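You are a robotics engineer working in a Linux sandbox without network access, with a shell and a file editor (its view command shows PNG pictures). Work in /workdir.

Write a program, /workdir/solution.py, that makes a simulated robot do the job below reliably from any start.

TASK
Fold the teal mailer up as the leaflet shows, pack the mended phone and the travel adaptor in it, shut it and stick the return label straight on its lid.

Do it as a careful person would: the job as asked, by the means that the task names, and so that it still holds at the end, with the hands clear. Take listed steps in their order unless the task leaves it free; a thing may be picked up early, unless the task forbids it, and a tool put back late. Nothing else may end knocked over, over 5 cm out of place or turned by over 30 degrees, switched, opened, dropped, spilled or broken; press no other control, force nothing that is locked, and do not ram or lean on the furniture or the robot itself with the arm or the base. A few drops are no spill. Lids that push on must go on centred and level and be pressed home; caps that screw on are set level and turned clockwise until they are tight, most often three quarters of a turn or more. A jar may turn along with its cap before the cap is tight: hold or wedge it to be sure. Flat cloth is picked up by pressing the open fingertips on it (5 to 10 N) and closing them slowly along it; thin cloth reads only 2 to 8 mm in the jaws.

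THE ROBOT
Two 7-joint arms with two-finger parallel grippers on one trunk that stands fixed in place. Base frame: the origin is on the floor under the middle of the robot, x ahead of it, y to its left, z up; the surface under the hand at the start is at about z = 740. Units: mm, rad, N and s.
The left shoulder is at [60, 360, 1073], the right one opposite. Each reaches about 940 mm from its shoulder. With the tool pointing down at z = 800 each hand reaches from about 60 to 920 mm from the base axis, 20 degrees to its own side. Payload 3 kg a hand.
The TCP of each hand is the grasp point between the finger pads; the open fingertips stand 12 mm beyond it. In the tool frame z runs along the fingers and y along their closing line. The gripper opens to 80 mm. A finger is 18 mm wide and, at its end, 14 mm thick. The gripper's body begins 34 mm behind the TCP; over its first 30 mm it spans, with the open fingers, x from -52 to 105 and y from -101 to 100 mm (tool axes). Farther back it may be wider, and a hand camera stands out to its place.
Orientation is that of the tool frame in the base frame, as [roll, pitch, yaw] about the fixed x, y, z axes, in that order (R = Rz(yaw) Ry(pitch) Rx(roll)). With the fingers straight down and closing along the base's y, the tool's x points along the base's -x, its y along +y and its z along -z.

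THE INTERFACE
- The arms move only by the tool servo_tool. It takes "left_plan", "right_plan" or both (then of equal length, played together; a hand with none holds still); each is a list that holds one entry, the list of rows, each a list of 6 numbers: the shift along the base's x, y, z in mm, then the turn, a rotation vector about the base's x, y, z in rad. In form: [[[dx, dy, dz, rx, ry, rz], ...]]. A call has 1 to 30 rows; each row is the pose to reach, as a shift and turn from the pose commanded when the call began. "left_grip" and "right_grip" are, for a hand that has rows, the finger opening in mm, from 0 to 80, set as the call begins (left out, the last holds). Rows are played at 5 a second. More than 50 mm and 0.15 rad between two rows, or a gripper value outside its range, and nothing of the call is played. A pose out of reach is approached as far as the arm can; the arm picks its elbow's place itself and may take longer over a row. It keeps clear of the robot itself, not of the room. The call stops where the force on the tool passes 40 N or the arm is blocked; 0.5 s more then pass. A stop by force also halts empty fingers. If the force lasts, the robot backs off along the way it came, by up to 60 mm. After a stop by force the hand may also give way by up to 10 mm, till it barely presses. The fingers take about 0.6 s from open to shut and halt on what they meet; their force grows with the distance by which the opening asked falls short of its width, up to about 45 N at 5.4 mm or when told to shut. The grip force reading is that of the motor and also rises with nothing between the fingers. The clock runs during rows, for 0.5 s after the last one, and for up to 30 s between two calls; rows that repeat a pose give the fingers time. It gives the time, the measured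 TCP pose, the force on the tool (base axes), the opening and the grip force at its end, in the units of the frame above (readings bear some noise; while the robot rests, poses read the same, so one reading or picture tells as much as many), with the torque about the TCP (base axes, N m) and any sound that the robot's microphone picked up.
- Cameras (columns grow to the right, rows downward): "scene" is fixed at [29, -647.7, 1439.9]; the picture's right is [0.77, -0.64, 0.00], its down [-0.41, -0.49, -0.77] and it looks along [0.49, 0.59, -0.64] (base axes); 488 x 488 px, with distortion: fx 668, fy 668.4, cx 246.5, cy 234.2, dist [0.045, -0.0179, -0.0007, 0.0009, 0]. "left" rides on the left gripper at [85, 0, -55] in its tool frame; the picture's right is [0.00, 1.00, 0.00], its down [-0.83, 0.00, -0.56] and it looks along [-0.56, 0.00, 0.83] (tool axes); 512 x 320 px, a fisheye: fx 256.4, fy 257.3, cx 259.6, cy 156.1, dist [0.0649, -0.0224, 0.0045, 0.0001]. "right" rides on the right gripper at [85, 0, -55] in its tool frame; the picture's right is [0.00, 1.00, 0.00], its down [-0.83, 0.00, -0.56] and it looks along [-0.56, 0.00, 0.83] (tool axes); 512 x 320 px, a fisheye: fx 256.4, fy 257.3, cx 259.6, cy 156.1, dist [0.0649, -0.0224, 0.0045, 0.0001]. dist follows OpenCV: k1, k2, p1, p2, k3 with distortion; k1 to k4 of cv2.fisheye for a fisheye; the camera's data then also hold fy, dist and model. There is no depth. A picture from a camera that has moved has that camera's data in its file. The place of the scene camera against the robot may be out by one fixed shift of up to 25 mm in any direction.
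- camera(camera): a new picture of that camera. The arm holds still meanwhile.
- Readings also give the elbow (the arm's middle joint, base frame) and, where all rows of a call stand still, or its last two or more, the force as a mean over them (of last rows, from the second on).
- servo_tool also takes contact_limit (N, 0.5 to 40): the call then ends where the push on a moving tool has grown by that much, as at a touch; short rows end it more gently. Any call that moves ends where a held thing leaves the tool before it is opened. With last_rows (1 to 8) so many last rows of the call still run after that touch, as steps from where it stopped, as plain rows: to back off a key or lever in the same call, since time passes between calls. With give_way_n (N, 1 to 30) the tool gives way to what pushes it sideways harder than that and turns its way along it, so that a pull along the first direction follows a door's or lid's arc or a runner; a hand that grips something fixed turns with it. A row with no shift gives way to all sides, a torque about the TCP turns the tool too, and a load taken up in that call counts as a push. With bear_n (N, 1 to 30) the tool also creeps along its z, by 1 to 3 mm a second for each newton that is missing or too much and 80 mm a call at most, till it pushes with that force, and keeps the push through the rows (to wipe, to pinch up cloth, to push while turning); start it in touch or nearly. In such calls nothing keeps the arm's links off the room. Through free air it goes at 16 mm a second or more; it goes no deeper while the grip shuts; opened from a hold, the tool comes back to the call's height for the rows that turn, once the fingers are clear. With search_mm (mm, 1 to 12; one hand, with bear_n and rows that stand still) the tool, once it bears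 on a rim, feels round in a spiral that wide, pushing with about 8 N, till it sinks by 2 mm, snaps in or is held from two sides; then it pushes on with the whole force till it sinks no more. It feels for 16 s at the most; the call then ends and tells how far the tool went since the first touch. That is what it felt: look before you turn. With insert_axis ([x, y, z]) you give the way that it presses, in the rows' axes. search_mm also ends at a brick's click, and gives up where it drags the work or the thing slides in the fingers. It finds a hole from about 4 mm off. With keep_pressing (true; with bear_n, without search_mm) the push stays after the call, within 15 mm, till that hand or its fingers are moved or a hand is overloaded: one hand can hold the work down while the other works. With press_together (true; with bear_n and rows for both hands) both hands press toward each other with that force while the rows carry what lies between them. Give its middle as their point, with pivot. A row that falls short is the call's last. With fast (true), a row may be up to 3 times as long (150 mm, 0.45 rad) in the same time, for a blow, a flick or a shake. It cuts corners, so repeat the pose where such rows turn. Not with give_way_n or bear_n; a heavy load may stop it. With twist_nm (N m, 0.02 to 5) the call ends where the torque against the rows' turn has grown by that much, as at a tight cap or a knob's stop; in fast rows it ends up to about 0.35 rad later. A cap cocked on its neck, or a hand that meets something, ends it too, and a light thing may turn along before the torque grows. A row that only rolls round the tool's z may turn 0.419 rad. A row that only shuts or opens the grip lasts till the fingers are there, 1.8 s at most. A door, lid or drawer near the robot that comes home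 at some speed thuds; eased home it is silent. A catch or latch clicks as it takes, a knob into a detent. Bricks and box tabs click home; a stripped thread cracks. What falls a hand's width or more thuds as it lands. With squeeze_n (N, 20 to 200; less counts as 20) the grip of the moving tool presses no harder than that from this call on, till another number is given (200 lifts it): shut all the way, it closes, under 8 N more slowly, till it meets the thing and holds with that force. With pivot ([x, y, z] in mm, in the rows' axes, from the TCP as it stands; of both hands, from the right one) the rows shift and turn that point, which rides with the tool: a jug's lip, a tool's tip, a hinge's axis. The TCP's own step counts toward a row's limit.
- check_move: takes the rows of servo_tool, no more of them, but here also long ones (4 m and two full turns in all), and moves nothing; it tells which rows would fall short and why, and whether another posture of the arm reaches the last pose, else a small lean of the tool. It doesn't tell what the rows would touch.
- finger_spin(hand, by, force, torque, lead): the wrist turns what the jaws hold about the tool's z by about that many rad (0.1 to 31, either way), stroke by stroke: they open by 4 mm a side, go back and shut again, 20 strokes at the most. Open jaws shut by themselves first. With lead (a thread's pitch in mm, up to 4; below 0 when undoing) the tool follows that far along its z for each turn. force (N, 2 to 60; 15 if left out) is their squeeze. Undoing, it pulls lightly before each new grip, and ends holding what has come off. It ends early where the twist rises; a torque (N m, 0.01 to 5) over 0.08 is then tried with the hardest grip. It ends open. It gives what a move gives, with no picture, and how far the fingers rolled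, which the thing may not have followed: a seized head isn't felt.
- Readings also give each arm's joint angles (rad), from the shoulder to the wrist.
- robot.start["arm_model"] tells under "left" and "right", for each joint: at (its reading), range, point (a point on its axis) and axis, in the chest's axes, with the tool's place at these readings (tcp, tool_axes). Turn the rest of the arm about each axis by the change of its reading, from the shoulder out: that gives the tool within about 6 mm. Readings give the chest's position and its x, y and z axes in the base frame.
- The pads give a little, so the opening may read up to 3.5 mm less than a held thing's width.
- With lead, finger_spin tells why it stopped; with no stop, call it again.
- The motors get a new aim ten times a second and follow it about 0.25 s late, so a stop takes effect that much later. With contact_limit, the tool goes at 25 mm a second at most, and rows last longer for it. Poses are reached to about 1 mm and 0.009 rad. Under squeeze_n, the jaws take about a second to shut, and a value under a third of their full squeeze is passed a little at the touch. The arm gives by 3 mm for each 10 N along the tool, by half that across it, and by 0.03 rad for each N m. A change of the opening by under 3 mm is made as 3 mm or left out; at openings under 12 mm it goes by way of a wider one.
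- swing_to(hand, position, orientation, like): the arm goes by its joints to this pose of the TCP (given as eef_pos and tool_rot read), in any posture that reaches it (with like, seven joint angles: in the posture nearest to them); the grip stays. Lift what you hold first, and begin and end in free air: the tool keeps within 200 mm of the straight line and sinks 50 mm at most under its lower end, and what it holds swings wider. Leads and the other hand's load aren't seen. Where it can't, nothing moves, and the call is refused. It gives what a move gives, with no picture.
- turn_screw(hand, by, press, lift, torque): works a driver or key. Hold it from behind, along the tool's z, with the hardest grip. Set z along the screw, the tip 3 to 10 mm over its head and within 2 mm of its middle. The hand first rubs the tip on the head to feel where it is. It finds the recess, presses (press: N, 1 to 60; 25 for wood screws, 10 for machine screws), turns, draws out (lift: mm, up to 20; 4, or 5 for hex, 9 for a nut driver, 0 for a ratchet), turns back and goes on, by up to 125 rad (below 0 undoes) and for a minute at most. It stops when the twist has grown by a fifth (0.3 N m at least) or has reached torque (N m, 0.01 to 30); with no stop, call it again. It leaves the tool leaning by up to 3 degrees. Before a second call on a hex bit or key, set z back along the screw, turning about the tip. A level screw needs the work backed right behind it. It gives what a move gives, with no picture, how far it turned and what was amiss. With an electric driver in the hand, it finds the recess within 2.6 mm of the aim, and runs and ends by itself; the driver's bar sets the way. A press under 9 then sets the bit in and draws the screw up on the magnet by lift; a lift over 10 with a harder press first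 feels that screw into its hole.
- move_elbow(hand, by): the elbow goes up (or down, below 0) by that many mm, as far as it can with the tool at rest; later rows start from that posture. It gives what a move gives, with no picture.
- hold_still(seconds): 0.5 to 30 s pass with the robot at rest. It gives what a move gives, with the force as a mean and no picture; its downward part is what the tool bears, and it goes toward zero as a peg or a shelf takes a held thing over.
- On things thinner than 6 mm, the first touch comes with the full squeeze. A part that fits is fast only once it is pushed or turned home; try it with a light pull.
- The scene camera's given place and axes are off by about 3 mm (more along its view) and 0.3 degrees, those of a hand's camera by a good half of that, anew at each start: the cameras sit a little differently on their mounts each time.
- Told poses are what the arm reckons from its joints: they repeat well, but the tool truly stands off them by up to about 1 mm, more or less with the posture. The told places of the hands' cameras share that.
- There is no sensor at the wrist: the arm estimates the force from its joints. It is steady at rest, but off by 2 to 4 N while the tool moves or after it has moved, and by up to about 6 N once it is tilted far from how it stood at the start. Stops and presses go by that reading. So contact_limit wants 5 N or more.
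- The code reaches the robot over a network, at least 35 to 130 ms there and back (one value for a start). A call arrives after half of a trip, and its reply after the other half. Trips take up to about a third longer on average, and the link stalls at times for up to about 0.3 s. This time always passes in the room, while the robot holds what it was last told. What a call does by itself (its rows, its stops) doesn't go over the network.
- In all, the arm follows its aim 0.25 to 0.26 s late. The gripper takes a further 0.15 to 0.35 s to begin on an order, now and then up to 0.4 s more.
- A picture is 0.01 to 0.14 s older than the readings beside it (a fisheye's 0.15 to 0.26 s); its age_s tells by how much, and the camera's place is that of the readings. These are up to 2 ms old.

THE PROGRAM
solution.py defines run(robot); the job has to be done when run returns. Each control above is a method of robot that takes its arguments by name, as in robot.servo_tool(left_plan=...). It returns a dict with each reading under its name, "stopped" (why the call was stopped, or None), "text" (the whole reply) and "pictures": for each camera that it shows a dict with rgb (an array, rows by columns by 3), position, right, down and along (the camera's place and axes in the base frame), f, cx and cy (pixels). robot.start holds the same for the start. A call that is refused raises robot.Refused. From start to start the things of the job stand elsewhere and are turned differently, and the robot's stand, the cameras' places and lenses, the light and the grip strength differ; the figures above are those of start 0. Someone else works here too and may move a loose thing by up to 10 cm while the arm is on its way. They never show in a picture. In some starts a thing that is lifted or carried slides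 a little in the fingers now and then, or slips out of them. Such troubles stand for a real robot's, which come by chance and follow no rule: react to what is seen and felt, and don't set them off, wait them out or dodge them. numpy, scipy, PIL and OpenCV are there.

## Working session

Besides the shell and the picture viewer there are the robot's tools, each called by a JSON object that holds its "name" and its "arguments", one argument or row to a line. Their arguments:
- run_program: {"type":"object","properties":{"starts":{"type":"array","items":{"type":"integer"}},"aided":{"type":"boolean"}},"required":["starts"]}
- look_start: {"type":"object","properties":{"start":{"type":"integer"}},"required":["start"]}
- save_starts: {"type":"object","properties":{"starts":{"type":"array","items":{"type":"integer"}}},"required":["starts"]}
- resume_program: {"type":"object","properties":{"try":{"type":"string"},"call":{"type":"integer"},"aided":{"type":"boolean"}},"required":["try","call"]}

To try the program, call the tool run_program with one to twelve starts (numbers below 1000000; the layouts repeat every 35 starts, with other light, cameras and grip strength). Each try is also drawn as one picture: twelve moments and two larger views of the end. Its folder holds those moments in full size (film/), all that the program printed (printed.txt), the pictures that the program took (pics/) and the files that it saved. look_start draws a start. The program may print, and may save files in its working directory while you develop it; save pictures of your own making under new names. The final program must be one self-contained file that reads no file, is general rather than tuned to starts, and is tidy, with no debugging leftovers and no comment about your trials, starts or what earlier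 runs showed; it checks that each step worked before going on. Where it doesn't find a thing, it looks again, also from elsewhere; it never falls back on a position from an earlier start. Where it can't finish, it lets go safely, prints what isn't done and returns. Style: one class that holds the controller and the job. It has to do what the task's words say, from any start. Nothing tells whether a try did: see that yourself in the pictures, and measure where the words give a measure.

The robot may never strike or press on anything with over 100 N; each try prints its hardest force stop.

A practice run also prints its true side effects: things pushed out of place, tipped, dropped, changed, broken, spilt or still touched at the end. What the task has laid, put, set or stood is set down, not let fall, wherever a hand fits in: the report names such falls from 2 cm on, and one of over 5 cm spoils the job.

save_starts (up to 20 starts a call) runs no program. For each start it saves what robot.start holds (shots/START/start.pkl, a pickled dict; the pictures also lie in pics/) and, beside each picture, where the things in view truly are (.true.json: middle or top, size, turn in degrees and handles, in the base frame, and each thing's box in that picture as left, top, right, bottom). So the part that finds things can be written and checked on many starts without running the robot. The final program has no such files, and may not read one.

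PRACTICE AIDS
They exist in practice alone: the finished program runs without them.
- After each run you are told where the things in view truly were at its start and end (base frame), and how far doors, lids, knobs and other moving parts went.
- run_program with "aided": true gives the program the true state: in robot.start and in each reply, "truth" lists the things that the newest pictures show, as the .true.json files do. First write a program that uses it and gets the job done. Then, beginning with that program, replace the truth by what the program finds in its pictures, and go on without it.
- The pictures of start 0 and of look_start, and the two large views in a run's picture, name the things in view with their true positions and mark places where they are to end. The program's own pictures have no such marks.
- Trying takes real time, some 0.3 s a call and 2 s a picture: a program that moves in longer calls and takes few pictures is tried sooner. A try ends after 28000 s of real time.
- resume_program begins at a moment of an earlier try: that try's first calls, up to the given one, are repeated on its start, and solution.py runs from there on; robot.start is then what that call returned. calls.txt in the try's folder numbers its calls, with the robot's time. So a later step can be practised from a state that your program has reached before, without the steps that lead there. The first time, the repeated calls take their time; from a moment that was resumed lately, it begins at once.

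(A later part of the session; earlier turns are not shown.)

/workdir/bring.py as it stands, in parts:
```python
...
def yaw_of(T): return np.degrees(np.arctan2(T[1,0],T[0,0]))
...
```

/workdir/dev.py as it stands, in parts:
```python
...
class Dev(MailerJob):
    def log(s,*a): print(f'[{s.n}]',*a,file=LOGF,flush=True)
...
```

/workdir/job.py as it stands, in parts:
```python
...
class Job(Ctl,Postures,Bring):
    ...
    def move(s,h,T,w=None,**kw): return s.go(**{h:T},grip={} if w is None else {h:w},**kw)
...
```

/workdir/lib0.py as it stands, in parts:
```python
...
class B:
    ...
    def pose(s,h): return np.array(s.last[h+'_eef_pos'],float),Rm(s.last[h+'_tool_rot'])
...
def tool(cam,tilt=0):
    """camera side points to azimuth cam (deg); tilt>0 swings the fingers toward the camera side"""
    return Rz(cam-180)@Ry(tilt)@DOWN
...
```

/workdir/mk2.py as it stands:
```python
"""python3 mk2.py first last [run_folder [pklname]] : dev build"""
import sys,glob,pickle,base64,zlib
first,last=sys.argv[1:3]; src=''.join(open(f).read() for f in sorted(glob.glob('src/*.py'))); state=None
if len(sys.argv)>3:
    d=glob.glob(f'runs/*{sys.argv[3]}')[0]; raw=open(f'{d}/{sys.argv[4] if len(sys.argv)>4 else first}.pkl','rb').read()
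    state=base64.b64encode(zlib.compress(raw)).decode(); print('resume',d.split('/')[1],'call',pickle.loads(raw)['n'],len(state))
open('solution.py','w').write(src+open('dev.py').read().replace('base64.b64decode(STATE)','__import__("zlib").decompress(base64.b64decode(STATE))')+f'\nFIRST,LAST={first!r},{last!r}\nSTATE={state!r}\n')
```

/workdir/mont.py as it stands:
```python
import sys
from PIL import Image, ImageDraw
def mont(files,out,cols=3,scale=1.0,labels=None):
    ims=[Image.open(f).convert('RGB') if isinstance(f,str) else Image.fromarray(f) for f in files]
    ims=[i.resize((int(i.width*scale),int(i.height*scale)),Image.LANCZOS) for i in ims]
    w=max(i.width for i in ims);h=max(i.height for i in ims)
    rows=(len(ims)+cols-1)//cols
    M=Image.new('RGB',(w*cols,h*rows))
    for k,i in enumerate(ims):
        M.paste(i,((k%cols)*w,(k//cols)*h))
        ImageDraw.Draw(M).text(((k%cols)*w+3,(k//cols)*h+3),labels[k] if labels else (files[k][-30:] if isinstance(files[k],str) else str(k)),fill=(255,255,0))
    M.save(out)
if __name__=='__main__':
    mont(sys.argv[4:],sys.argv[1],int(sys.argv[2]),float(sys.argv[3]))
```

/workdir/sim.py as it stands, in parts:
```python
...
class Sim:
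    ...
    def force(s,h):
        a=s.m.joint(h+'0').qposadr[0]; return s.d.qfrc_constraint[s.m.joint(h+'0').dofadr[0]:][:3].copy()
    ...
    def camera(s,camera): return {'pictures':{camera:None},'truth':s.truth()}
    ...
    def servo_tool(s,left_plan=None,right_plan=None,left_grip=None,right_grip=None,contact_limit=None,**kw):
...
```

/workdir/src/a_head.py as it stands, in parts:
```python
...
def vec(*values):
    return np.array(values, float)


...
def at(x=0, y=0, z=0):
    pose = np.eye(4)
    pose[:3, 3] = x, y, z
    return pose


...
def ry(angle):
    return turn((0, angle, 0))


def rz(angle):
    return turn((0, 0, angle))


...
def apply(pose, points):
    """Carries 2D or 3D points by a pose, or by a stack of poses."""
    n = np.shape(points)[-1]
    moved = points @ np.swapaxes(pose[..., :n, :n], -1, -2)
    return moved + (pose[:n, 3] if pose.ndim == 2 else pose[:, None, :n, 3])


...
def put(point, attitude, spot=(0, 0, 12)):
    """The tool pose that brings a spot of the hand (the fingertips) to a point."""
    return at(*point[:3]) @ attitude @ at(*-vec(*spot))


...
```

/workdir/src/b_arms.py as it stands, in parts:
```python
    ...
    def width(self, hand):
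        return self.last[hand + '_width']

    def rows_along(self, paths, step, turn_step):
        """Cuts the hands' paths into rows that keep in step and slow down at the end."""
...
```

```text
truly, at the end (base frame, mm): teal mailer middle [531.0, 77.0, 741.0], turned -92.0 degrees; return label middle [529.0, 55.0, 804.0], turned -93.0 degrees; label feeder middle [497.0, -398.0, 777.0], turned -63.0 degrees; teal mailer left wall top middle [534.0, 162.0, 804.0], turned to 90.6 degrees (shut 90.0, open 0.0); teal mailer left outer wall middle [534.0, 165.0, 773.0], turned to 89.6 degrees (shut 90.0, open 0.0); teal mailer left lid wing middle [535.0, 153.0, 779.0], turned to 90.8 degrees (shut 90.0, open 0.0); teal mailer left inner wall middle [534.0, 158.0, 774.0], turned to 88.7 degrees (shut 90.0, open 0.0); teal mailer left front ear middle [505.0, 163.0, 772.0], turned to 89.4 degrees (shut 90.0, open 0.0); teal mailer right wall top middle [527.0, -8.0, 805.0], turned to 90.1 degrees (shut 90.0, open 0.0); teal mailer lid middle [531.0, 77.0, 802.0], turned to 91.5 degrees (shut 90.0, open 0.0); teal mailer right outer wall middle [527.0, -12.0, 773.0], turned to 89.6 degrees (shut 90.0, open 0.0); teal mailer right lid wing middle [529.0, 0.0, 779.0], turned to 89.6 degrees (shut 90.0, open 0.0); teal mailer right inner wall middle [527.0, -4.0, 774.0], turned to 89.3 degrees (shut 90.0, open 0.0); teal mailer back wall middle [581.0, 75.0, 773.0], turned to 91.2 degrees (shut 90.0, open 0.0); teal mailer front wall middle [479.0, 79.0, 773.0], turned to 89.2 degrees (shut 90.0, open 0.0); teal mailer tuck flap middle [482.0, 79.0, 772.0], turned to 88.1 degrees (shut 90.0, open 0.0)
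truly, parts that move: teal mailer right wall top turns from 90 (shut) to 0 (open) degrees: -0 at the start, -0.1 to 90.6 on the way, 90.1 at the end; teal mailer right inner wall turns from 90 (shut) to 0 (open) degrees: -0 at the start, -0 to 113.7 on the way, 89.3 at the end; teal mailer right outer wall turns from 90 (shut) to 0 (open) degrees: -0 at the start, -1.6 to 90.4 on the way, 89.6 at the end; teal mailer right back ear turns from 90 (shut) to 0 (open) degrees: 0 at the start, -1.3 to 141.8 on the way, 89.5 at the end; teal mailer right front ear turns from 90 (shut) to 0 (open) degrees: -0 at the start, -0.4 to 136.6 on the way, 89.4 at the end; teal mailer right lid wing turns from 90 (shut) to 0 (open) degrees: 0 at the start, -13.7 to 172 on the way, 89.6 at the end; teal mailer back wall turns from 90 (shut) to 0 (open) degrees: -0 at the start, -0.1 to 137.8 on the way, 91.2 at the end; teal mailer left inner wall turns from 90 (shut) to 0 (open) degrees: -0 at the start, -0 to 110.8 on the way, 88.7 at the end
The mailer is folded, packed, shut and labelled.

start 2114: the program ran to its end; ended at 1281 s after 758 calls; force stops 1, the hardest at 40 N; side effects: none; picture: runs/144_start2114/film.png
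truly, at the start (base frame, mm): teal mailer middle [702.0, -112.0, 741.0], turned 49.0 degrees; mended phone middle [635.0, 222.0, 748.0], turned -47.0 degrees; teal mailer inside top [699.0, -110.0, 743.0], turned 49.0 degrees; travel adaptor middle [767.0, 232.0, 751.0], turned 158.0 degrees; return label middle [458.0, -390.0, 815.0], turned -90.0 degrees; teal mailer tuck flap middle [519.0, 46.0, 741.0], turned to -0.0 degrees (shut 90.0, open 0.0); teal mailer right lid wing middle [643.0, 71.0, 741.0], turned to 0.0 degrees (shut 90.0, open 0.0); label feeder middle [509.0, -390.0, 777.0], turned -90.0 degrees; teal mailer lid middle [578.0, -4.0, 741.0], turned to -0.0 degrees (shut 90.0, open 0.0); teal mailer left inner wall middle [578.0, -255.0, 741.0], turned to -0.0 degrees (shut 90.0, open 0.0); teal mailer left wall top middle [600.0, -229.0, 741.0], turned to -0.0 degrees (shut 90.0, open 0.0); teal mailer left outer wall middle [623.0, -203.0, 741.0], turned to -0.0 degrees (shut 90.0, open 0.0); teal mailer left front ear middle [693.0, -247.0, 741.0], turned to -0.0 degrees (shut 90.0, open 0.0); teal mailer left back ear middle [570.0, -140.0, 741.0], turned to 0.0 degrees (shut 90.0, open 0.0); teal mailer right back ear middle [711.0, 22.0, 741.0], turned to 0.0 degrees (shut 90.0, open 0.0); teal mailer back wall middle [639.0, -58.0, 741.0], turned to -0.0 degrees (shut 90.0, open 0.0)
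truly, at the end (base frame, mm): teal mailer middle [530.0, 78.0, 741.0], turned -91.0 degrees; return label middle [524.0, 59.0, 804.0], turned -91.0 degrees; label feeder middle [509.0, -390.0, 777.0], turned -90.0 degrees; teal mailer left wall top middle [532.0, 164.0, 805.0], turned to 89.7 degrees (shut 90.0, open 0.0); teal mailer left outer wall middle [532.0, 167.0, 773.0], turned to 89.6 degrees (shut 90.0, open 0.0); teal mailer left lid wing middle [533.0, 155.0, 779.0], turned to 92.1 degrees (shut 90.0, open 0.0); teal mailer left inner wall middle [532.0, 160.0, 774.0], turned to 89.6 degrees (shut 90.0, open 0.0); teal mailer right wall top middle [528.0, -7.0, 805.0], turned to 89.7 degrees (shut 90.0, open 0.0); teal mailer lid middle [530.0, 78.0, 802.0], turned to 91.5 degrees (shut 90.0, open 0.0); teal mailer right outer wall middle [528.0, -10.0, 773.0], turned to 89.6 degrees (shut 90.0, open 0.0); teal mailer right inner wall middle [528.0, -3.0, 774.0], turned to 89.6 degrees (shut 90.0, open 0.0); teal mailer right lid wing middle [530.0, 2.0, 779.0], turned to 90.2 degrees (shut 90.0, open 0.0); teal mailer back wall middle [581.0, 77.0, 773.0], turned to 91.2 degrees (shut 90.0, open 0.0); teal mailer front wall middle [478.0, 80.0, 773.0], turned to 89.2 degrees (shut 90.0, open 0.0); teal mailer tuck flap middle [481.0, 80.0, 772.0], turned to 88.1 degrees (shut 90.0, open 0.0); laptop disk middle [568.0, -625.0, 797.0], turned 0.0 degrees
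truly, parts that move: teal mailer tuck flap turns from 90 (shut) to 0 (open) degrees: -0 at the start, -0.1 to 120.7 on the way, 88.1 at the end; teal mailer right lid wing turns from 90 (shut) to 0 (open) degrees: 0 at the start, -13.6 to 172 on the way, 90.2 at the end; teal mailer lid turns from 90 (shut) to 0 (open) degrees: -0 at the start, -66 to 91.5 on the way, 91.5 at the end; teal mailer left inner wall turns from 90 (shut) to 0 (open) degrees: -0 at the start, -0 to 109.2 on the way, 89.6 at the end; teal mailer left wall top turns from 90 (shut) to 0 (open) degrees: -0 at the start, -0 to 99.3 on the way, 89.7 at the end; teal mailer left outer wall turns from 90 (shut) to 0 (open) degrees: -0 at the start, -0.1 to 90.4 on the way, 89.6 at the end; teal mailer left front ear turns from 90 (shut) to 0 (open) degrees: -0 at the start, -0.3 to 147.1 on the way, 89.4 at the end; teal mailer left back ear turns from 90 (shut) to 0 (open) degrees: 0 at the start, -0.3 to 144.2 on the way, 89.5 at the end
The mailer is folded, packed, shut and labelled.

start 2117: the program ran to its end; ended at 593 s after 367 calls; force stops 0; side effects: none; picture: runs/144_start2117/film.png
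truly, at the start (base frame, mm): teal mailer middle [639.0, 68.0, 741.0], turned -34.0 degrees; mended phone middle [595.0, 367.0, 748.0], turned 40.0 degrees; teal mailer inside top [641.0, 71.0, 743.0], turned -34.0 degrees; travel adaptor middle [694.0, 434.0, 751.0], turned -179.0 degrees; return label middle [475.0, -165.0, 815.0], turned -80.0 degrees; label feeder middle [525.0, -155.0, 777.0], turned -80.0 degrees; teal mailer front wall middle [593.0, -1.0, 741.0], turned to 0.0 degrees (shut 90.0, open 0.0); teal mailer left front ear middle [504.0, 60.0, 741.0], turned to -0.0 degrees (shut 90.0, open 0.0); teal mailer right front ear middle [683.0, -59.0, 741.0], turned to -0.0 degrees (shut 90.0, open 0.0); teal mailer left lid wing middle [647.0, 260.0, 741.0], turned to 0.0 degrees (shut 90.0, open 0.0); teal mailer left outer wall middle [539.0, 135.0, 741.0], turned to -0.0 degrees (shut 90.0, open 0.0); teal mailer left wall top middle [510.0, 154.0, 741.0], turned to -0.0 degrees (shut 90.0, open 0.0); teal mailer left back ear middle [595.0, 196.0, 741.0], turned to 0.0 degrees (shut 90.0, open 0.0); teal mailer left inner wall middle [482.0, 173.0, 741.0], turned to -0.0 degrees (shut 90.0, open 0.0); teal mailer right outer wall middle [739.0, 1.0, 741.0], turned to -0.0 degrees (shut 90.0, open 0.0); teal mailer right wall top middle [768.0, -18.0, 741.0], turned to -0.0 degrees (shut 90.0, open 0.0)
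truly, at the end (base frame, mm): teal mailer middle [561.0, 299.0, 741.0], turned -98.0 degrees; mended phone middle [667.0, 584.0, 748.0], turned 91.0 degrees; teal mailer inside top [565.0, 299.0, 743.0], turned -98.0 degrees; travel adaptor middle [791.0, 576.0, 751.0], turned -180.0 degrees; return label middle [475.0, -165.0, 815.0], turned -80.0 degrees; teal mailer tuck flap middle [674.0, 284.0, 922.0], turned to 0.1 degrees (shut 90.0, open 0.0); teal mailer right lid wing middle [636.0, 188.0, 848.0], turned to -3.0 degrees (shut 90.0, open 0.0); teal mailer right inner wall middle [539.0, 137.0, 808.0], turned to 1.1 degrees (shut 90.0, open 0.0); teal mailer left front ear middle [514.0, 400.0, 777.0], turned to 68.1 degrees (shut 90.0, open 0.0); teal mailer lid middle [649.0, 287.0, 848.0], turned to -0.2 degrees (shut 90.0, open 0.0); teal mailer right front ear middle [490.0, 219.0, 778.0], turned to 78.7 degrees (shut 90.0, open 0.0); teal mailer right wall top middle [542.0, 162.0, 785.0], turned to 1.0 degrees (shut 90.0, open 0.0); teal mailer left lid wing middle [663.0, 386.0, 848.0], turned to -0.7 degrees (shut 90.0, open 0.0); teal mailer front wall middle [487.0, 310.0, 762.0], turned to 40.8 degrees (shut 90.0, open 0.0); teal mailer right back ear middle [589.0, 207.0, 777.0], turned to 83.4 degrees (shut 90.0, open 0.0); teal mailer right outer wall middle [546.0, 188.0, 762.0], turned to 41.0 degrees (shut 90.0, open 0.0)
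truly, parts that move: teal mailer front wall turns from 90 (shut) to 0 (open) degrees: 0 at the start, -2.6 to 122.2 on the way, 40.8 at the end; teal mailer left front ear turns from 90 (shut) to 0 (open) degrees: -0 at the start, -0.9 to 143.7 on the way, 68.1 at the end; teal mailer right front ear turns from 90 (shut) to 0 (open) degrees: -0 at the start, -0.4 to 135.4 on the way, 78.7 at the end; teal mailer left lid wing turns from 90 (shut) to 0 (open) degrees: 0 at the start, -14.1 to 3.3 on the way, -0.7 at the end; teal mailer left outer wall turns from 90 (shut) to 0 (open) degrees: -0 at the start, -0 to 6 on the way, 0 at the end; teal mailer left wall top turns from 90 (shut) to 0 (open) degrees: -0 at the start, -0.1 to -0 on the way, 0 at the end; teal mailer left back ear turns from 90 (shut) to 0 (open) degrees: 0 at the start, 0 to 145.3 on the way, 68 at the end; teal mailer left inner wall turns from 90 (shut) to 0 (open) degrees: -0 at the start, -0 to -0 on the way, -0 at the end
Trouble while trying to lock the right wall: a pose is out of reach
Trouble while trying to lock the right wall: a pose is out of reach
Trouble while trying to lock the right wall: a pose is out of reach
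Not done: lock the right wall, lock the left wall, open the lid wide, pack the phone, pack the adaptor, fold the left wing, fold the right wing, tuck the flap in, press the lid home, stick the label on

start 2119: the program ran to its end; ended at 1271 s after 747 calls; force stops 0; side effects: none; picture: runs/144_start2119/film.png
truly, at the start (base frame, mm): teal mailer middle [651.0, 151.0, 741.0], turned 110.0 degrees; mended phone middle [659.0, 521.0, 748.0], turned 90.0 degrees; teal mailer inside top [647.0, 150.0, 743.0], turned 110.0 degrees; travel adaptor middle [448.0, 335.0, 751.0], turned -11.0 degrees; return label middle [540.0, -216.0, 815.0], turned -70.0 degrees; teal mailer left lid wing middle [529.0, 2.0, 741.0], turned to 0.0 degrees (shut 90.0, open 0.0); teal mailer left back ear middle [610.0, 23.0, 741.0], turned to 0.0 degrees (shut 90.0, open 0.0); label feeder middle [588.0, -198.0, 777.0], turned -70.0 degrees; teal mailer right lid wing middle [462.0, 191.0, 741.0], turned to 0.0 degrees (shut 90.0, open 0.0); teal mailer right back ear middle [538.0, 225.0, 741.0], turned to 0.0 degrees (shut 90.0, open 0.0); teal mailer right inner wall middle [588.0, 329.0, 741.0], turned to -0.0 degrees (shut 90.0, open 0.0); teal mailer left wall top middle [703.0, 5.0, 741.0], turned to -0.0 degrees (shut 90.0, open 0.0); teal mailer right wall top middle [599.0, 297.0, 741.0], turned to -0.0 degrees (shut 90.0, open 0.0); teal mailer left inner wall middle [714.0, -27.0, 741.0], turned to -0.0 degrees (shut 90.0, open 0.0); teal mailer left outer wall middle [691.0, 38.0, 741.0], turned to -0.0 degrees (shut 90.0, open 0.0); teal mailer right outer wall middle [611.0, 265.0, 741.0], turned to -0.0 degrees (shut 90.0, open 0.0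)
truly, at the end (base frame, mm): teal mailer middle [529.0, 131.0, 741.0], turned -91.0 degrees; return label middle [527.0, 112.0, 804.0], turned -91.0 degrees; label feeder middle [588.0, -198.0, 777.0], turned -70.0 degrees; teal mailer left wall top middle [530.0, 216.0, 805.0], turned to 90.0 degrees (shut 90.0, open 0.0); teal mailer left outer wall middle [530.0, 219.0, 773.0], turned to 89.6 degrees (shut 90.0, open 0.0); teal mailer left lid wing middle [531.0, 208.0, 779.0], turned to 90.3 degrees (shut 90.0, open 0.0); teal mailer left inner wall middle [530.0, 212.0, 774.0], turned to 89.3 degrees (shut 90.0, open 0.0); teal mailer lid middle [529.0, 131.0, 802.0], turned to 91.5 degrees (shut 90.0, open 0.0); teal mailer back wall middle [580.0, 130.0, 773.0], turned to 91.2 degrees (shut 90.0, open 0.0); teal mailer tuck flap middle [480.0, 132.0, 772.0], turned to 88.1 degrees (shut 90.0, open 0.0); teal mailer front wall middle [477.0, 132.0, 773.0], turned to 89.2 degrees (shut 90.0, open 0.0); teal mailer right wall top middle [527.0, 46.0, 805.0], turned to 88.1 degrees (shut 90.0, open 0.0); teal mailer right outer wall middle [527.0, 42.0, 773.0], turned to 89.6 degrees (shut 90.0, open 0.0); laptop disk middle [568.0, -525.0, 797.0], turned 0.0 degrees; teal mailer right inner wall middle [527.0, 49.0, 774.0], turned to 91.3 degrees (shut 90.0, open 0.0); teal mailer right lid wing middle [529.0, 54.0, 779.0], turned to 90.2 degrees (shut 90.0, open 0.0)
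truly, parts that move: teal mailer left lid wing turns from 90 (shut) to 0 (open) degrees: 0 at the start, -14.2 to 172 on the way, 90.3 at the end; teal mailer left back ear turns from 90 (shut) to 0 (open) degrees: 0 at the start, -0.3 to 145 on the way, 89.5 at the end; teal mailer right lid wing turns from 90 (shut) to 0 (open) degrees: 0 at the start, -14.7 to 172 on the way, 90.2 at the end; teal mailer right back ear turns from 90 (shut) to 0 (open) degrees: 0 at the start, -0.1 to 144 on the way, 89.5 at the end; teal mailer right inner wall turns from 90 (shut) to 0 (open) degrees: -0 at the start, -0.2 to 112.7 on the way, 91.3 at the end; teal mailer left wall top turns from 90 (shut) to 0 (open) degrees: -0 at the start, -0 to 99.5 on the way, 90 at the end; teal mailer right wall top turns from 90 (shut) to 0 (open) degrees: -0 at the start, -0.1 to 88.5 on the way, 88.1 at the end; teal mailer left inner wall turns from 90 (shut) to 0 (open) degrees: -0 at the start, -0 to 109.2 on the way, 89.3 at the end
The mailer is folded, packed, shut and labelled.

start 2121: the program ran to its end; ended at 1238 s after 750 calls; force stops 3, the hardest at 64 N; side effects: none; picture: runs/144_start2121/film.png
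truly, at the start (base frame, mm): teal mailer middle [559.0, 129.0, 741.0], turned 122.0 degrees; mended phone middle [621.0, 339.0, 748.0], turned -28.0 degrees; teal mailer inside top [556.0, 127.0, 743.0], turned 122.0 degrees; travel adaptor middle [745.0, 147.0, 751.0], turned 94.0 degrees; return label middle [478.0, -394.0, 815.0], turned -60.0 degrees; teal mailer right inner wall middle [459.0, 289.0, 741.0], turned to -0.0 degrees (shut 90.0, open 0.0); teal mailer right wall top middle [477.0, 261.0, 741.0], turned to -0.0 degrees (shut 90.0, open 0.0); teal mailer right outer wall middle [495.0, 231.0, 741.0], turned to -0.0 degrees (shut 90.0, open 0.0); teal mailer right front ear middle [571.0, 264.0, 741.0], turned to -0.0 degrees (shut 90.0, open 0.0); teal mailer right back ear middle [433.0, 177.0, 741.0], turned to 0.0 degrees (shut 90.0, open 0.0); label feeder middle [522.0, -369.0, 777.0], turned -60.0 degrees; teal mailer left inner wall middle [659.0, -31.0, 741.0], turned to -0.0 degrees (shut 90.0, open 0.0); teal mailer right lid wing middle [367.0, 127.0, 741.0], turned to 0.0 degrees (shut 90.0, open 0.0); teal mailer left wall top middle [641.0, -2.0, 741.0], turned to -0.0 degrees (shut 90.0, open 0.0); teal mailer front wall middle [629.0, 173.0, 741.0], turned to 0.0 degrees (shut 90.0, open 0.0); mailer leaflet middle [906.0, -52.0, 873.0], turned -95.0 degrees
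truly, at the end (base frame, mm): teal mailer middle [530.0, 76.0, 741.0], turned -92.0 degrees; return label middle [528.0, 54.0, 804.0], turned -91.0 degrees; label feeder middle [521.0, -369.0, 777.0], turned -60.0 degrees; teal mailer left wall top middle [533.0, 161.0, 805.0], turned to 89.4 degrees (shut 90.0, open 0.0); teal mailer left outer wall middle [533.0, 164.0, 773.0], turned to 89.6 degrees (shut 90.0, open 0.0); teal mailer left lid wing middle [534.0, 153.0, 779.0], turned to 89.6 degrees (shut 90.0, open 0.0); teal mailer left inner wall middle [533.0, 157.0, 774.0], turned to 89.9 degrees (shut 90.0, open 0.0); teal mailer right wall top middle [527.0, -9.0, 805.0], turned to 89.6 degrees (shut 90.0, open 0.0); teal mailer lid middle [530.0, 76.0, 802.0], turned to 91.5 degrees (shut 90.0, open 0.0); teal mailer right outer wall middle [527.0, -13.0, 773.0], turned to 89.6 degrees (shut 90.0, open 0.0); teal mailer right inner wall middle [527.0, -6.0, 774.0], turned to 89.8 degrees (shut 90.0, open 0.0); teal mailer right lid wing middle [528.0, -1.0, 779.0], turned to 89.9 degrees (shut 90.0, open 0.0); teal mailer back wall middle [581.0, 74.0, 773.0], turned to 91.2 degrees (shut 90.0, open 0.0); teal mailer front wall middle [478.0, 78.0, 773.0], turned to 89.2 degrees (shut 90.0, open 0.0); teal mailer tuck flap middle [481.0, 77.0, 772.0], turned to 88.1 degrees (shut 90.0, open 0.0); laptop disk middle [518.0, -575.0, 797.0], turned 0.0 degrees
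truly, parts that move: teal mailer right inner wall turns from 90 (shut) to 0 (open) degrees: -0 at the start, -0 to 112.4 on the way, 89.8 at the end; teal mailer right wall top turns from 90 (shut) to 0 (open) degrees: -0 at the start, -0 to 89.9 on the way, 89.6 at the end; teal mailer right outer wall turns from 90 (shut) to 0 (open) degrees: -0 at the start, -1.7 to 90.4 on the way, 89.6 at the end; teal mailer right front ear turns from 90 (shut) to 0 (open) degrees: -0 at the start, -0 to 138.2 on the way, 89.4 at the end; teal mailer right back ear turns from 90 (shut) to 0 (open) degrees: 0 at the start, -0.7 to 141.9 on the way, 89.5 at the end; teal mailer left inner wall turns from 90 (shut) to 0 (open) degrees: -0 at the start, -0 to 111.1 on the way, 89.9 at the end; teal mailer right lid wing turns from 90 (shut) to 0 (open) degrees: 0 at the start, -14.2 to 172 on the way, 89.9 at the end; teal mailer left wall top turns from 90 (shut) to 0 (open) degrees: -0 at the start, -0.1 to 99.4 on the way, 89.4 at the end
The mailer is folded, packed, shut and labelled.

start 2123: the program ran to its end; ended at 1145 s after 664 calls; force stops 4, the hardest at 54 N; side effects: none; picture: runs/144_start2123/film.png
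truly, at the start (base frame, mm): teal mailer middle [603.0, 12.0, 741.0], turned -50.0 degrees; mended phone middle [787.0, 362.0, 748.0], turned -97.0 degrees; teal mailer inside top [606.0, 15.0, 743.0], turned -50.0 degrees; travel adaptor middle [543.0, 318.0, 751.0], turned -178.0 degrees; return label middle [753.0, -197.0, 815.0], turned -117.0 degrees; teal mailer right front ear middle [609.0, -123.0, 741.0], turned to -0.0 degrees (shut 90.0, open 0.0); teal mailer right outer wall middle [680.0, -80.0, 741.0], turned to -0.0 degrees (shut 90.0, open 0.0); teal mailer right wall top middle [702.0, -107.0, 741.0], turned to -0.0 degrees (shut 90.0, open 0.0); teal mailer right inner wall middle [724.0, -133.0, 741.0], turned to -0.0 degrees (shut 90.0, open 0.0); teal mailer front wall middle [539.0, -41.0, 741.0], turned to 0.0 degrees (shut 90.0, open 0.0); label feeder middle [799.0, -220.0, 777.0], turned -117.0 degrees; teal mailer right back ear middle [734.0, -18.0, 741.0], turned to 0.0 degrees (shut 90.0, open 0.0); teal mailer back wall middle [666.0, 65.0, 741.0], turned to -0.0 degrees (shut 90.0, open 0.0); teal mailer left inner wall middle [481.0, 156.0, 741.0], turned to -0.0 degrees (shut 90.0, open 0.0); teal mailer left front ear middle [471.0, 42.0, 741.0], turned to -0.0 degrees (shut 90.0, open 0.0); teal mailer left wall top middle [503.0, 131.0, 741.0], turned to -0.0 degrees (shut 90.0, open 0.0)
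truly, at the end (base frame, mm): teal mailer middle [502.0, 122.0, 741.0], turned -91.0 degrees; mended phone middle [511.0, 126.0, 751.0], turned -1.0 degrees; teal mailer inside top [506.0, 122.0, 743.0], turned -91.0 degrees; travel adaptor middle [523.0, 153.0, 770.0], turned 179.0 degrees; return label middle [753.0, -197.0, 815.0], turned -117.0 degrees; teal mailer left lid wing middle [543.0, 198.0, 858.0], turned to 90.9 degrees (shut 90.0, open 0.0); teal mailer left wall top middle [504.0, 207.0, 805.0], turned to 89.8 degrees (shut 90.0, open 0.0); teal mailer left front ear middle [475.0, 207.0, 771.0], turned to 89.4 degrees (shut 90.0, open 0.0); teal mailer tuck flap middle [551.0, 121.0, 915.0], turned to 73.2 degrees (shut 90.0, open 0.0); teal mailer left outer wall middle [504.0, 210.0, 773.0], turned to 89.6 degrees (shut 90.0, open 0.0); teal mailer left inner wall middle [504.0, 203.0, 774.0], turned to 89.5 degrees (shut 90.0, open 0.0); teal mailer lid middle [564.0, 121.0, 853.0], turned to -13.7 degrees (shut 90.0, open 0.0); teal mailer front wall middle [451.0, 123.0, 773.0], turned to 90.4 degrees (shut 90.0, open 0.0); teal mailer back wall middle [553.0, 121.0, 773.0], turned to 90.9 degrees (shut 90.0, open 0.0); teal mailer right lid wing middle [540.0, 44.0, 858.0], turned to 90.0 degrees (shut 90.0, open 0.0); teal mailer right wall top middle [501.0, 37.0, 805.0], turned to 90.2 degrees (shut 90.0, open 0.0)
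truly, parts that move: teal mailer right front ear turns from 90 (shut) to 0 (open) degrees: -0 at the start, -0.3 to 134.3 on the way, 89.4 at the end; teal mailer right outer wall turns from 90 (shut) to 0 (open) degrees: -0 at the start, -2.3 to 90.4 on the way, 89.6 at the end; teal mailer right wall top turns from 90 (shut) to 0 (open) degrees: -0 at the start, -0 to 98.6 on the way, 90.2 at the end; teal mailer right inner wall turns from 90 (shut) to 0 (open) degrees: -0 at the start, -0 to 112.2 on the way, 89.2 at the end; teal mailer front wall turns from 90 (shut) to 0 (open) degrees: 0 at the start, 0 to 123.9 on the way, 90.4 at the end; teal mailer right back ear turns from 90 (shut) to 0 (open) degrees: 0 at the start, 0 to 145.7 on the way, 89.5 at the end; teal mailer back wall turns from 90 (shut) to 0 (open) degrees: -0 at the start, -0.8 to 136.9 on the way, 90.9 at the end; teal mailer left inner wall turns from 90 (shut) to 0 (open) degrees: -0 at the start, -0 to 110.4 on the way, 89.5 at the end
Trouble while trying to tuck the flap in: a pose is out of reach
Trouble while trying to tuck the flap in: a pose is out of reach
Trouble while trying to tuck the flap in: a pose is out of reach
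Not done: tuck the flap in, press the lid home, stick the label on

start 2127: the program ran to its end; ended at 1280 s after 775 calls; force stops 5, the hardest at 58 N; side effects: none; picture: runs/144_start2127/film.png
truly, at the start (base frame, mm): teal mailer middle [595.0, 38.0, 741.0], turned -32.0 degrees; mended phone middle [541.0, 352.0, 748.0], turned -137.0 degrees; teal mailer inside top [597.0, 41.0, 743.0], turned -32.0 degrees; travel adaptor middle [660.0, 417.0, 751.0], turned -55.0 degrees; return label middle [460.0, -287.0, 815.0], turned -88.0 degrees; label feeder middle [511.0, -286.0, 777.0], turned -88.0 degrees; teal mailer right front ear middle [643.0, -88.0, 741.0], turned to -0.0 degrees (shut 90.0, open 0.0); teal mailer front wall middle [551.0, -32.0, 741.0], turned to 0.0 degrees (shut 90.0, open 0.0); teal mailer right outer wall middle [697.0, -26.0, 741.0], turned to -0.0 degrees (shut 90.0, open 0.0); teal mailer right wall top middle [726.0, -45.0, 741.0], turned to -0.0 degrees (shut 90.0, open 0.0); teal mailer right inner wall middle [755.0, -63.0, 741.0], turned to -0.0 degrees (shut 90.0, open 0.0); teal mailer left front ear middle [461.0, 26.0, 741.0], turned to -0.0 degrees (shut 90.0, open 0.0); teal mailer left lid wing middle [598.0, 230.0, 741.0], turned to 0.0 degrees (shut 90.0, open 0.0); teal mailer right back ear middle [730.0, 50.0, 741.0], turned to 0.0 degrees (shut 90.0, open 0.0); teal mailer left back ear middle [548.0, 164.0, 741.0], turned to 0.0 degrees (shut 90.0, open 0.0); teal mailer left inner wall middle [435.0, 138.0, 741.0], turned to -0.0 degrees (shut 90.0, open 0.0)
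truly, at the end (base frame, mm): teal mailer middle [532.0, 72.0, 741.0], turned -91.0 degrees; return label middle [531.0, 53.0, 804.0], turned -91.0 degrees; label feeder middle [509.0, -286.0, 777.0], turned -88.0 degrees; teal mailer left wall top middle [533.0, 157.0, 804.0], turned to 92.8 degrees (shut 90.0, open 0.0); teal mailer left outer wall middle [533.0, 161.0, 773.0], turned to 89.6 degrees (shut 90.0, open 0.0); teal mailer left lid wing middle [534.0, 148.0, 779.0], turned to 92.0 degrees (shut 90.0, open 0.0); teal mailer left inner wall middle [533.0, 153.0, 774.0], turned to 86.5 degrees (shut 90.0, open 0.0); teal mailer right wall top middle [530.0, -13.0, 805.0], turned to 89.1 degrees (shut 90.0, open 0.0); teal mailer lid middle [532.0, 72.0, 802.0], turned to 91.5 degrees (shut 90.0, open 0.0); laptop disk middle [568.0, -525.0, 797.0], turned 0.0 degrees; teal mailer right outer wall middle [530.0, -16.0, 773.0], turned to 89.6 degrees (shut 90.0, open 0.0); teal mailer right inner wall middle [530.0, -9.0, 774.0], turned to 90.3 degrees (shut 90.0, open 0.0); teal mailer right lid wing middle [532.0, -5.0, 779.0], turned to 90.1 degrees (shut 90.0, open 0.0); teal mailer back wall middle [582.0, 71.0, 773.0], turned to 91.2 degrees (shut 90.0, open 0.0); teal mailer front wall middle [480.0, 73.0, 773.0], turned to 89.2 degrees (shut 90.0, open 0.0); teal mailer tuck flap middle [483.0, 73.0, 772.0], turned to 88.1 degrees (shut 90.0, open 0.0)
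truly, parts that move: teal mailer right front ear turns from 90 (shut) to 0 (open) degrees: -0 at the start, -0.1 to 137.6 on the way, 89.4 at the end; teal mailer front wall turns from 90 (shut) to 0 (open) degrees: 0 at the start, -1.9 to 124.1 on the way, 89.2 at the end; teal mailer right outer wall turns from 90 (shut) to 0 (open) degrees: -0 at the start, -1.6 to 90.4 on the way, 89.6 at the end; teal mailer right wall top turns from 90 (shut) to 0 (open) degrees: -0 at the start, -0.1 to 91.4 on the way, 89.1 at the end; teal mailer right inner wall turns from 90 (shut) to 0 (open) degrees: -0 at the start, -0 to 111.3 on the way, 90.3 at the end; teal mailer left front ear turns from 90 (shut) to 0 (open) degrees: -0 at the start, -1.5 to 145.8 on the way, 89.4 at the end; teal mailer left lid wing turns from 90 (shut) to 0 (open) degrees: 0 at the start, -13.8 to 172 on the way, 92 at the end; teal mailer right back ear turns from 90 (shut) to 0 (open) degrees: 0 at the start, -1 to 142.3 on the way, 89.4 at the end
Trouble while trying to fold the front wall: stopped in row 1 (left hand): the force on the tool passed its limit at 40 N (the readings are from after the stop); the commanded pose is now the measured one
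The mailer is folded, packed, shut and labelled.
```

```bash
cd /workdir; ls runs/144_start2108/pics/*.png | tail -22 | xargs -n1 basename | tr '\n' ' '; python3 mont.py v/a.png 4 0.8 $(ls runs/144_start2108/pics/*.png | tail -16 | head -12)
```

```text
350_right.png 388_right.png 424_left.png 452_left.png 464_left.png 471_left.png 473_left.png 486_left.png 491_left.png 496_left.png 503_left.png 505_left.png 517_left.png 522_left.png 527_left.png 533_left.png 548_left.png 585_left.png 602_left.png 611_left.png 629_left.png 638_left.png 
```

View /workdir/v/a.png

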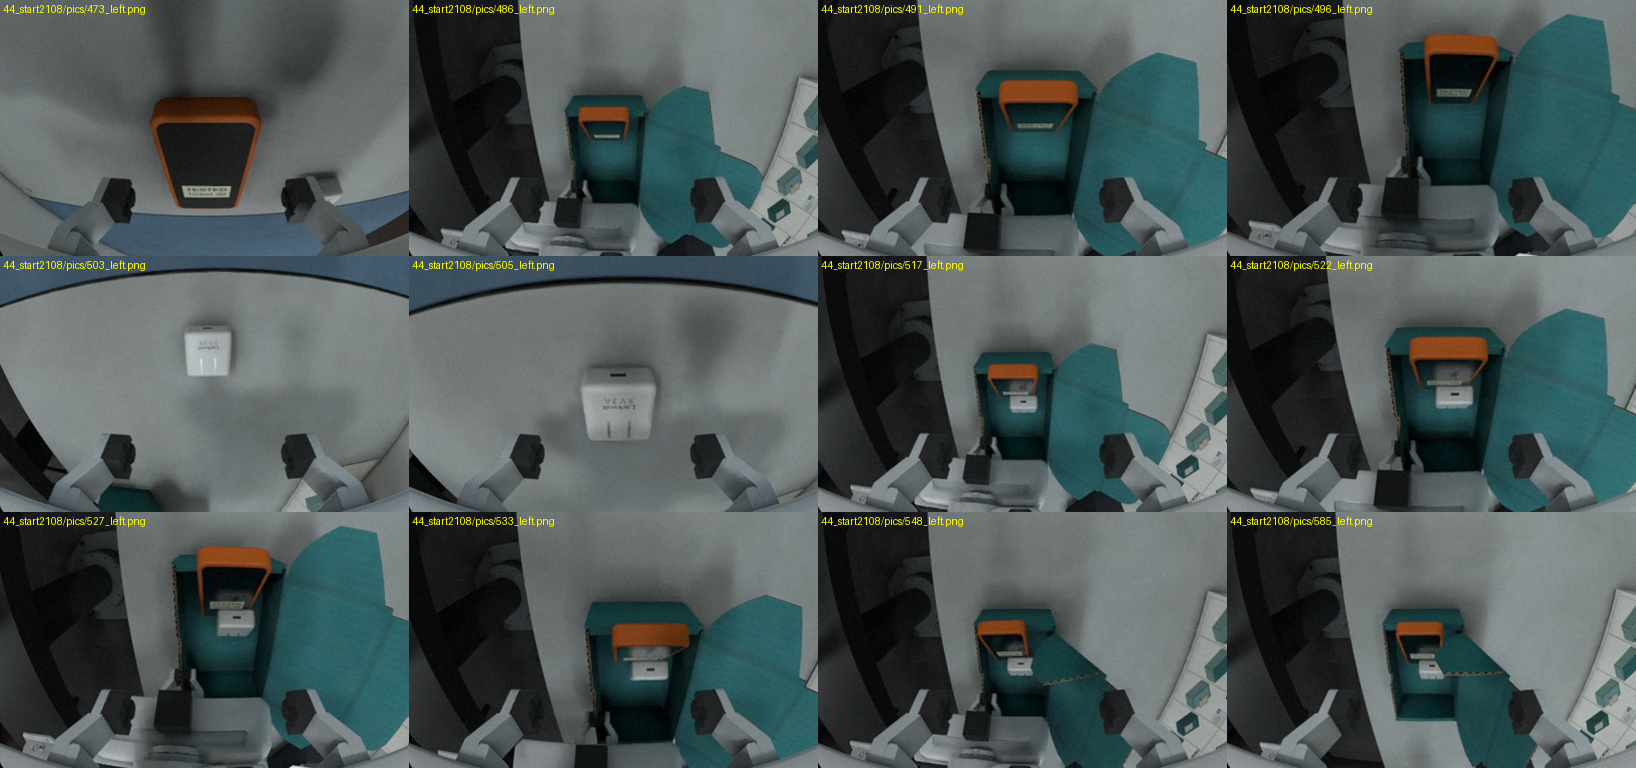

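```bash
cd /workdir && cmp solution.py final_v1.py; grep -n camera runs/144_start2108/calls.txt | tail -17 | head -5; n=$(grep camera runs/144_start2108/calls.txt | tail -16 | head -1 | cut -d' ' -f1); sed -n "$n,$((n+13))p" runs/144_start2108/calls.txt | tr '\n' ';'; echo; for s in 2117 2123; do echo $s; tail -110 runs/144_start$s/calls.txt | awk '{printf "%s%s ", ($4=="camera"?$1":":""), substr($4,1,2)}'; echo; done
```

```text
421:421 746.5 s camera
423:423 748.0 s camera
436:436 771.5 s camera
441:441 776.7 s camera
446:446 781.7 s camera
423 748.0 s camera;424 750.0 s servo_tool;425 751.8 s servo_tool;426 752.8 s servo_tool;427 757.5 s servo_tool;428 760.9 s servo_tool;429 762.7 s servo_tool;430 765.5 s servo_tool;431 767.0 s servo_tool;432 768.8 s servo_tool;433 769.9 s swing_to;434 770.0 s check_move;435 771.4 s servo_tool;436 771.5 s camera;
2117
se se se se se se se se se se sw ch se 267:ca sw ch se se se se se se se se se sw ch se 282:ca se sw ch se se se se se se se se se se sw ch se 299:ca se sw ch se se se se se se se se se se se se se se se se se sw ch se sw ch se 326:ca se sw ch se se se se se sw ch sw ch sw se se sw ch se 345:ca se sw ch sw ch sw se se se se se se se se se se se se 
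2123
se 556:ca se sw ch se se se se sw ch se se se se se se se se sw ch se 577:ca se sw ch se se se se se se se se se se se se sw ch se 596:ca se sw ch se 601:ca se sw ch se se se se sw ch se se se se se se se se sw ch se se se se se se se se se se se se se se se se se se se se se se se se se se se se sw ch se se se se se se sw ch se se se se se se 
```

```bash
cd /workdir && cat > solution.py <<'E'
import numpy as np
def run(robot):
    def show(tag):
        for c in ('left','right','scene'):
            r=robot.camera(camera=c)
            if c=='left':
                print(tag,[{k:t[k] for k in t if k in('centre','yaw','size','tilt')} for t in r.get('truth',[]) if t['name']=='mended phone'],r['left_eef_pos'],r['left_width'],r['left_grasp_force'],r['left_ft_force'])
    show('carried')
    for k in range(2):
        r=robot.servo_tool(left_plan=[[[0,0,-6.2*i,0,0,0] for i in (1,2,3)]]); show(f'down{k} {r["stopped"]}')
E
```

```text
(no output)
```

{"name": "resume_program", "arguments": {
  "try": "144_start2108",
  "call": 428,
  "aided": true
}}

```text
start 2108: the program crashed; ended at 761 s after 1 calls; force stops 1, the hardest at 50 N; side effects: ret box front is still touched; ret phone is still touched; picture: runs/145_start2108/film.png
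truly, at the start (base frame, mm): teal mailer middle [571.0, -22.0, 741.0], turned -53.0 degrees; mended phone middle [704.0, 385.0, 748.0], turned 152.0 degrees; teal mailer inside top [574.0, -19.0, 743.0], turned -53.0 degrees; travel adaptor middle [498.0, 217.0, 751.0], turned -85.0 degrees; return label middle [687.0, -243.0, 815.0], turned -118.0 degrees; label feeder middle [732.0, -267.0, 777.0], turned -118.0 degrees; teal mailer right front ear middle [569.0, -157.0, 741.0], turned to -0.0 degrees (shut 90.0, open 0.0); teal mailer right inner wall middle [683.0, -173.0, 741.0], turned to -0.0 degrees (shut 90.0, open 0.0); teal mailer right wall top middle [663.0, -146.0, 741.0], turned to -0.0 degrees (shut 90.0, open 0.0); teal mailer left lid wing middle [643.0, 156.0, 741.0], turned to 0.0 degrees (shut 90.0, open 0.0); teal mailer right outer wall middle [642.0, -118.0, 741.0], turned to -0.0 degrees (shut 90.0, open 0.0); teal mailer left back ear middle [572.0, 113.0, 741.0], turned to 0.0 degrees (shut 90.0, open 0.0); teal mailer left inner wall middle [458.0, 130.0, 741.0], turned to -0.0 degrees (shut 90.0, open 0.0); teal mailer left wall top middle [479.0, 103.0, 741.0], turned to -0.0 degrees (shut 90.0, open 0.0); teal mailer front wall middle [504.0, -71.0, 741.0], turned to 0.0 degrees (shut 90.0, open 0.0); teal mailer left outer wall middle [499.0, 75.0, 741.0], turned to -0.0 degrees (shut 90.0, open 0.0)
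truly, at the end (base frame, mm): teal mailer middle [530.0, 79.0, 742.0], turned -90.0 degrees; mended phone middle [529.0, 147.0, 822.0], turned 0.0 degrees; travel adaptor middle [704.0, 473.0, 751.0], turned 180.0 degrees; return label middle [687.0, -243.0, 815.0], turned -118.0 degrees; teal mailer right front ear middle [501.0, -7.0, 771.0], turned to 89.4 degrees (shut 90.0, open 0.0); teal mailer left wall top middle [530.0, 164.0, 805.0], turned to 90.1 degrees (shut 90.0, open 0.0); teal mailer right inner wall middle [530.0, -3.0, 774.0], turned to 90.2 degrees (shut 90.0, open 0.0); teal mailer front wall middle [479.0, 79.0, 773.0], turned to 90.3 degrees (shut 90.0, open 0.0); teal mailer right wall top middle [530.0, -7.0, 805.0], turned to 89.2 degrees (shut 90.0, open 0.0); teal mailer right outer wall middle [530.0, -10.0, 773.0], turned to 89.6 degrees (shut 90.0, open 0.0); teal mailer left inner wall middle [530.0, 160.0, 774.0], turned to 89.3 degrees (shut 90.0, open 0.0); teal mailer left outer wall middle [530.0, 167.0, 773.0], turned to 89.6 degrees (shut 90.0, open 0.0); teal mailer left front ear middle [501.0, 164.0, 771.0], turned to 89.4 degrees (shut 90.0, open 0.0); teal mailer right back ear middle [559.0, -6.0, 772.0], turned to 89.4 degrees (shut 90.0, open 0.0); teal mailer back wall middle [582.0, 79.0, 773.0], turned to 89.3 degrees (shut 90.0, open 0.0); teal mailer lid middle [618.0, 79.0, 840.0], turned to -44.7 degrees (shut 90.0, open 0.0)
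truly, parts that move: teal mailer right front ear turns from 90 (shut) to 0 (open) degrees: -0 at the start, -0.4 to 137 on the way, 89.4 at the end; teal mailer right inner wall turns from 90 (shut) to 0 (open) degrees: -0 at the start, -0 to 112.1 on the way, 90.2 at the end; teal mailer right wall top turns from 90 (shut) to 0 (open) degrees: -0 at the start, -0 to 89.3 on the way, 89.2 at the end; teal mailer left lid wing turns from 90 (shut) to 0 (open) degrees: 0 at the start, -14.4 to 2.9 on the way, -1 at the end; teal mailer right outer wall turns from 90 (shut) to 0 (open) degrees: -0 at the start, -1.8 to 90.4 on the way, 89.6 at the end; teal mailer left back ear turns from 90 (shut) to 0 (open) degrees: 0 at the start, -0.1 to 145.3 on the way, 89.4 at the end; teal mailer left inner wall turns from 90 (shut) to 0 (open) degrees: -0 at the start, -0 to 110.2 on the way, 89.3 at the end; teal mailer left wall top turns from 90 (shut) to 0 (open) degrees: -0 at the start, -0 to 99.3 on the way, 90.1 at the end
Traceback (most recent call last):
  File "solution.py", line 8, in run
    show('carried')
    ~~~~^^^^^^^^^^^
  File "solution.py", line 7, in show
    print(tag,[{k:t[k] for k in t if k in('centre','yaw','size','tilt')} for t in r.get('truth',[]) if t['name']=='mended phone'],r['left_eef_pos'],r['left_width'],r['left_grasp_force'],r['left_ft_force'])
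                                                                                                                                  ~^^^^^^^^^^^^^^^^
KeyError: 'left_eef_pos'
```

```bash
cd /workdir && cp final_v1.py solution.py; python3 mont.py v/a.png 3 0.7 $(ls runs/145_start2108/pics/*.png | tail -9)
```

```text
(no output)
```

View /workdir/v/a.png

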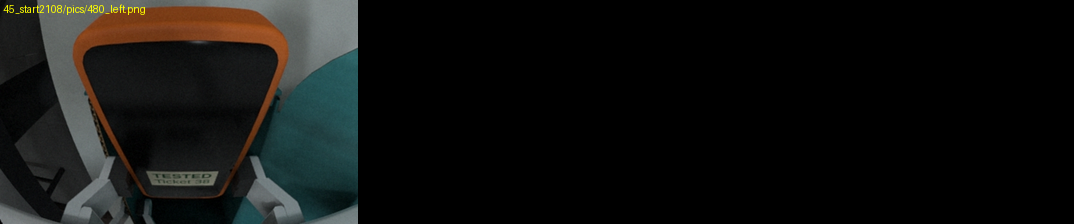

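```bash
cd /workdir && cat > exp.py <<'E'
def experiment(s):
    s.box=at(530,79,740)@rz(-90)
    def show(tag):
        s.robot.camera(camera='left'); t=s.th.get('mended phone')
        s.log(tag,'phone in hand',apply(inv(s.pose('left')),vec(*t['centre'])),t['n']==s.n,'tips',apply(inv(s.box)@s.pose('left'),vec(0,0,12)),round(yaw_of(inv(s.box)@s.pose('left'))),s.width('left'),s.last['left_grasp_force'],s.force('left'),s.force('right'))
    show('lifted')
    way=[put((x,0,z),ry(4)@tool(180)) for x,z in((-72,88),(-50,74))]
    way=[at(z=30)@s.aim['left']]+list(s.box@np.array([at(-170,0,50)@way[0],at(z=60)@way[0]]+way))
    rows=[r['left'] for r in s.rows_along({'left':way},30,8)]
    for k in range(0,len(rows),3):
        s.move('left',rows[k:k+3],step=30,frame=np.eye(4)); show(k)
E
python3 mk2.py experiment experiment && cat exp.py >> solution.py
```

```text
(no output)
```

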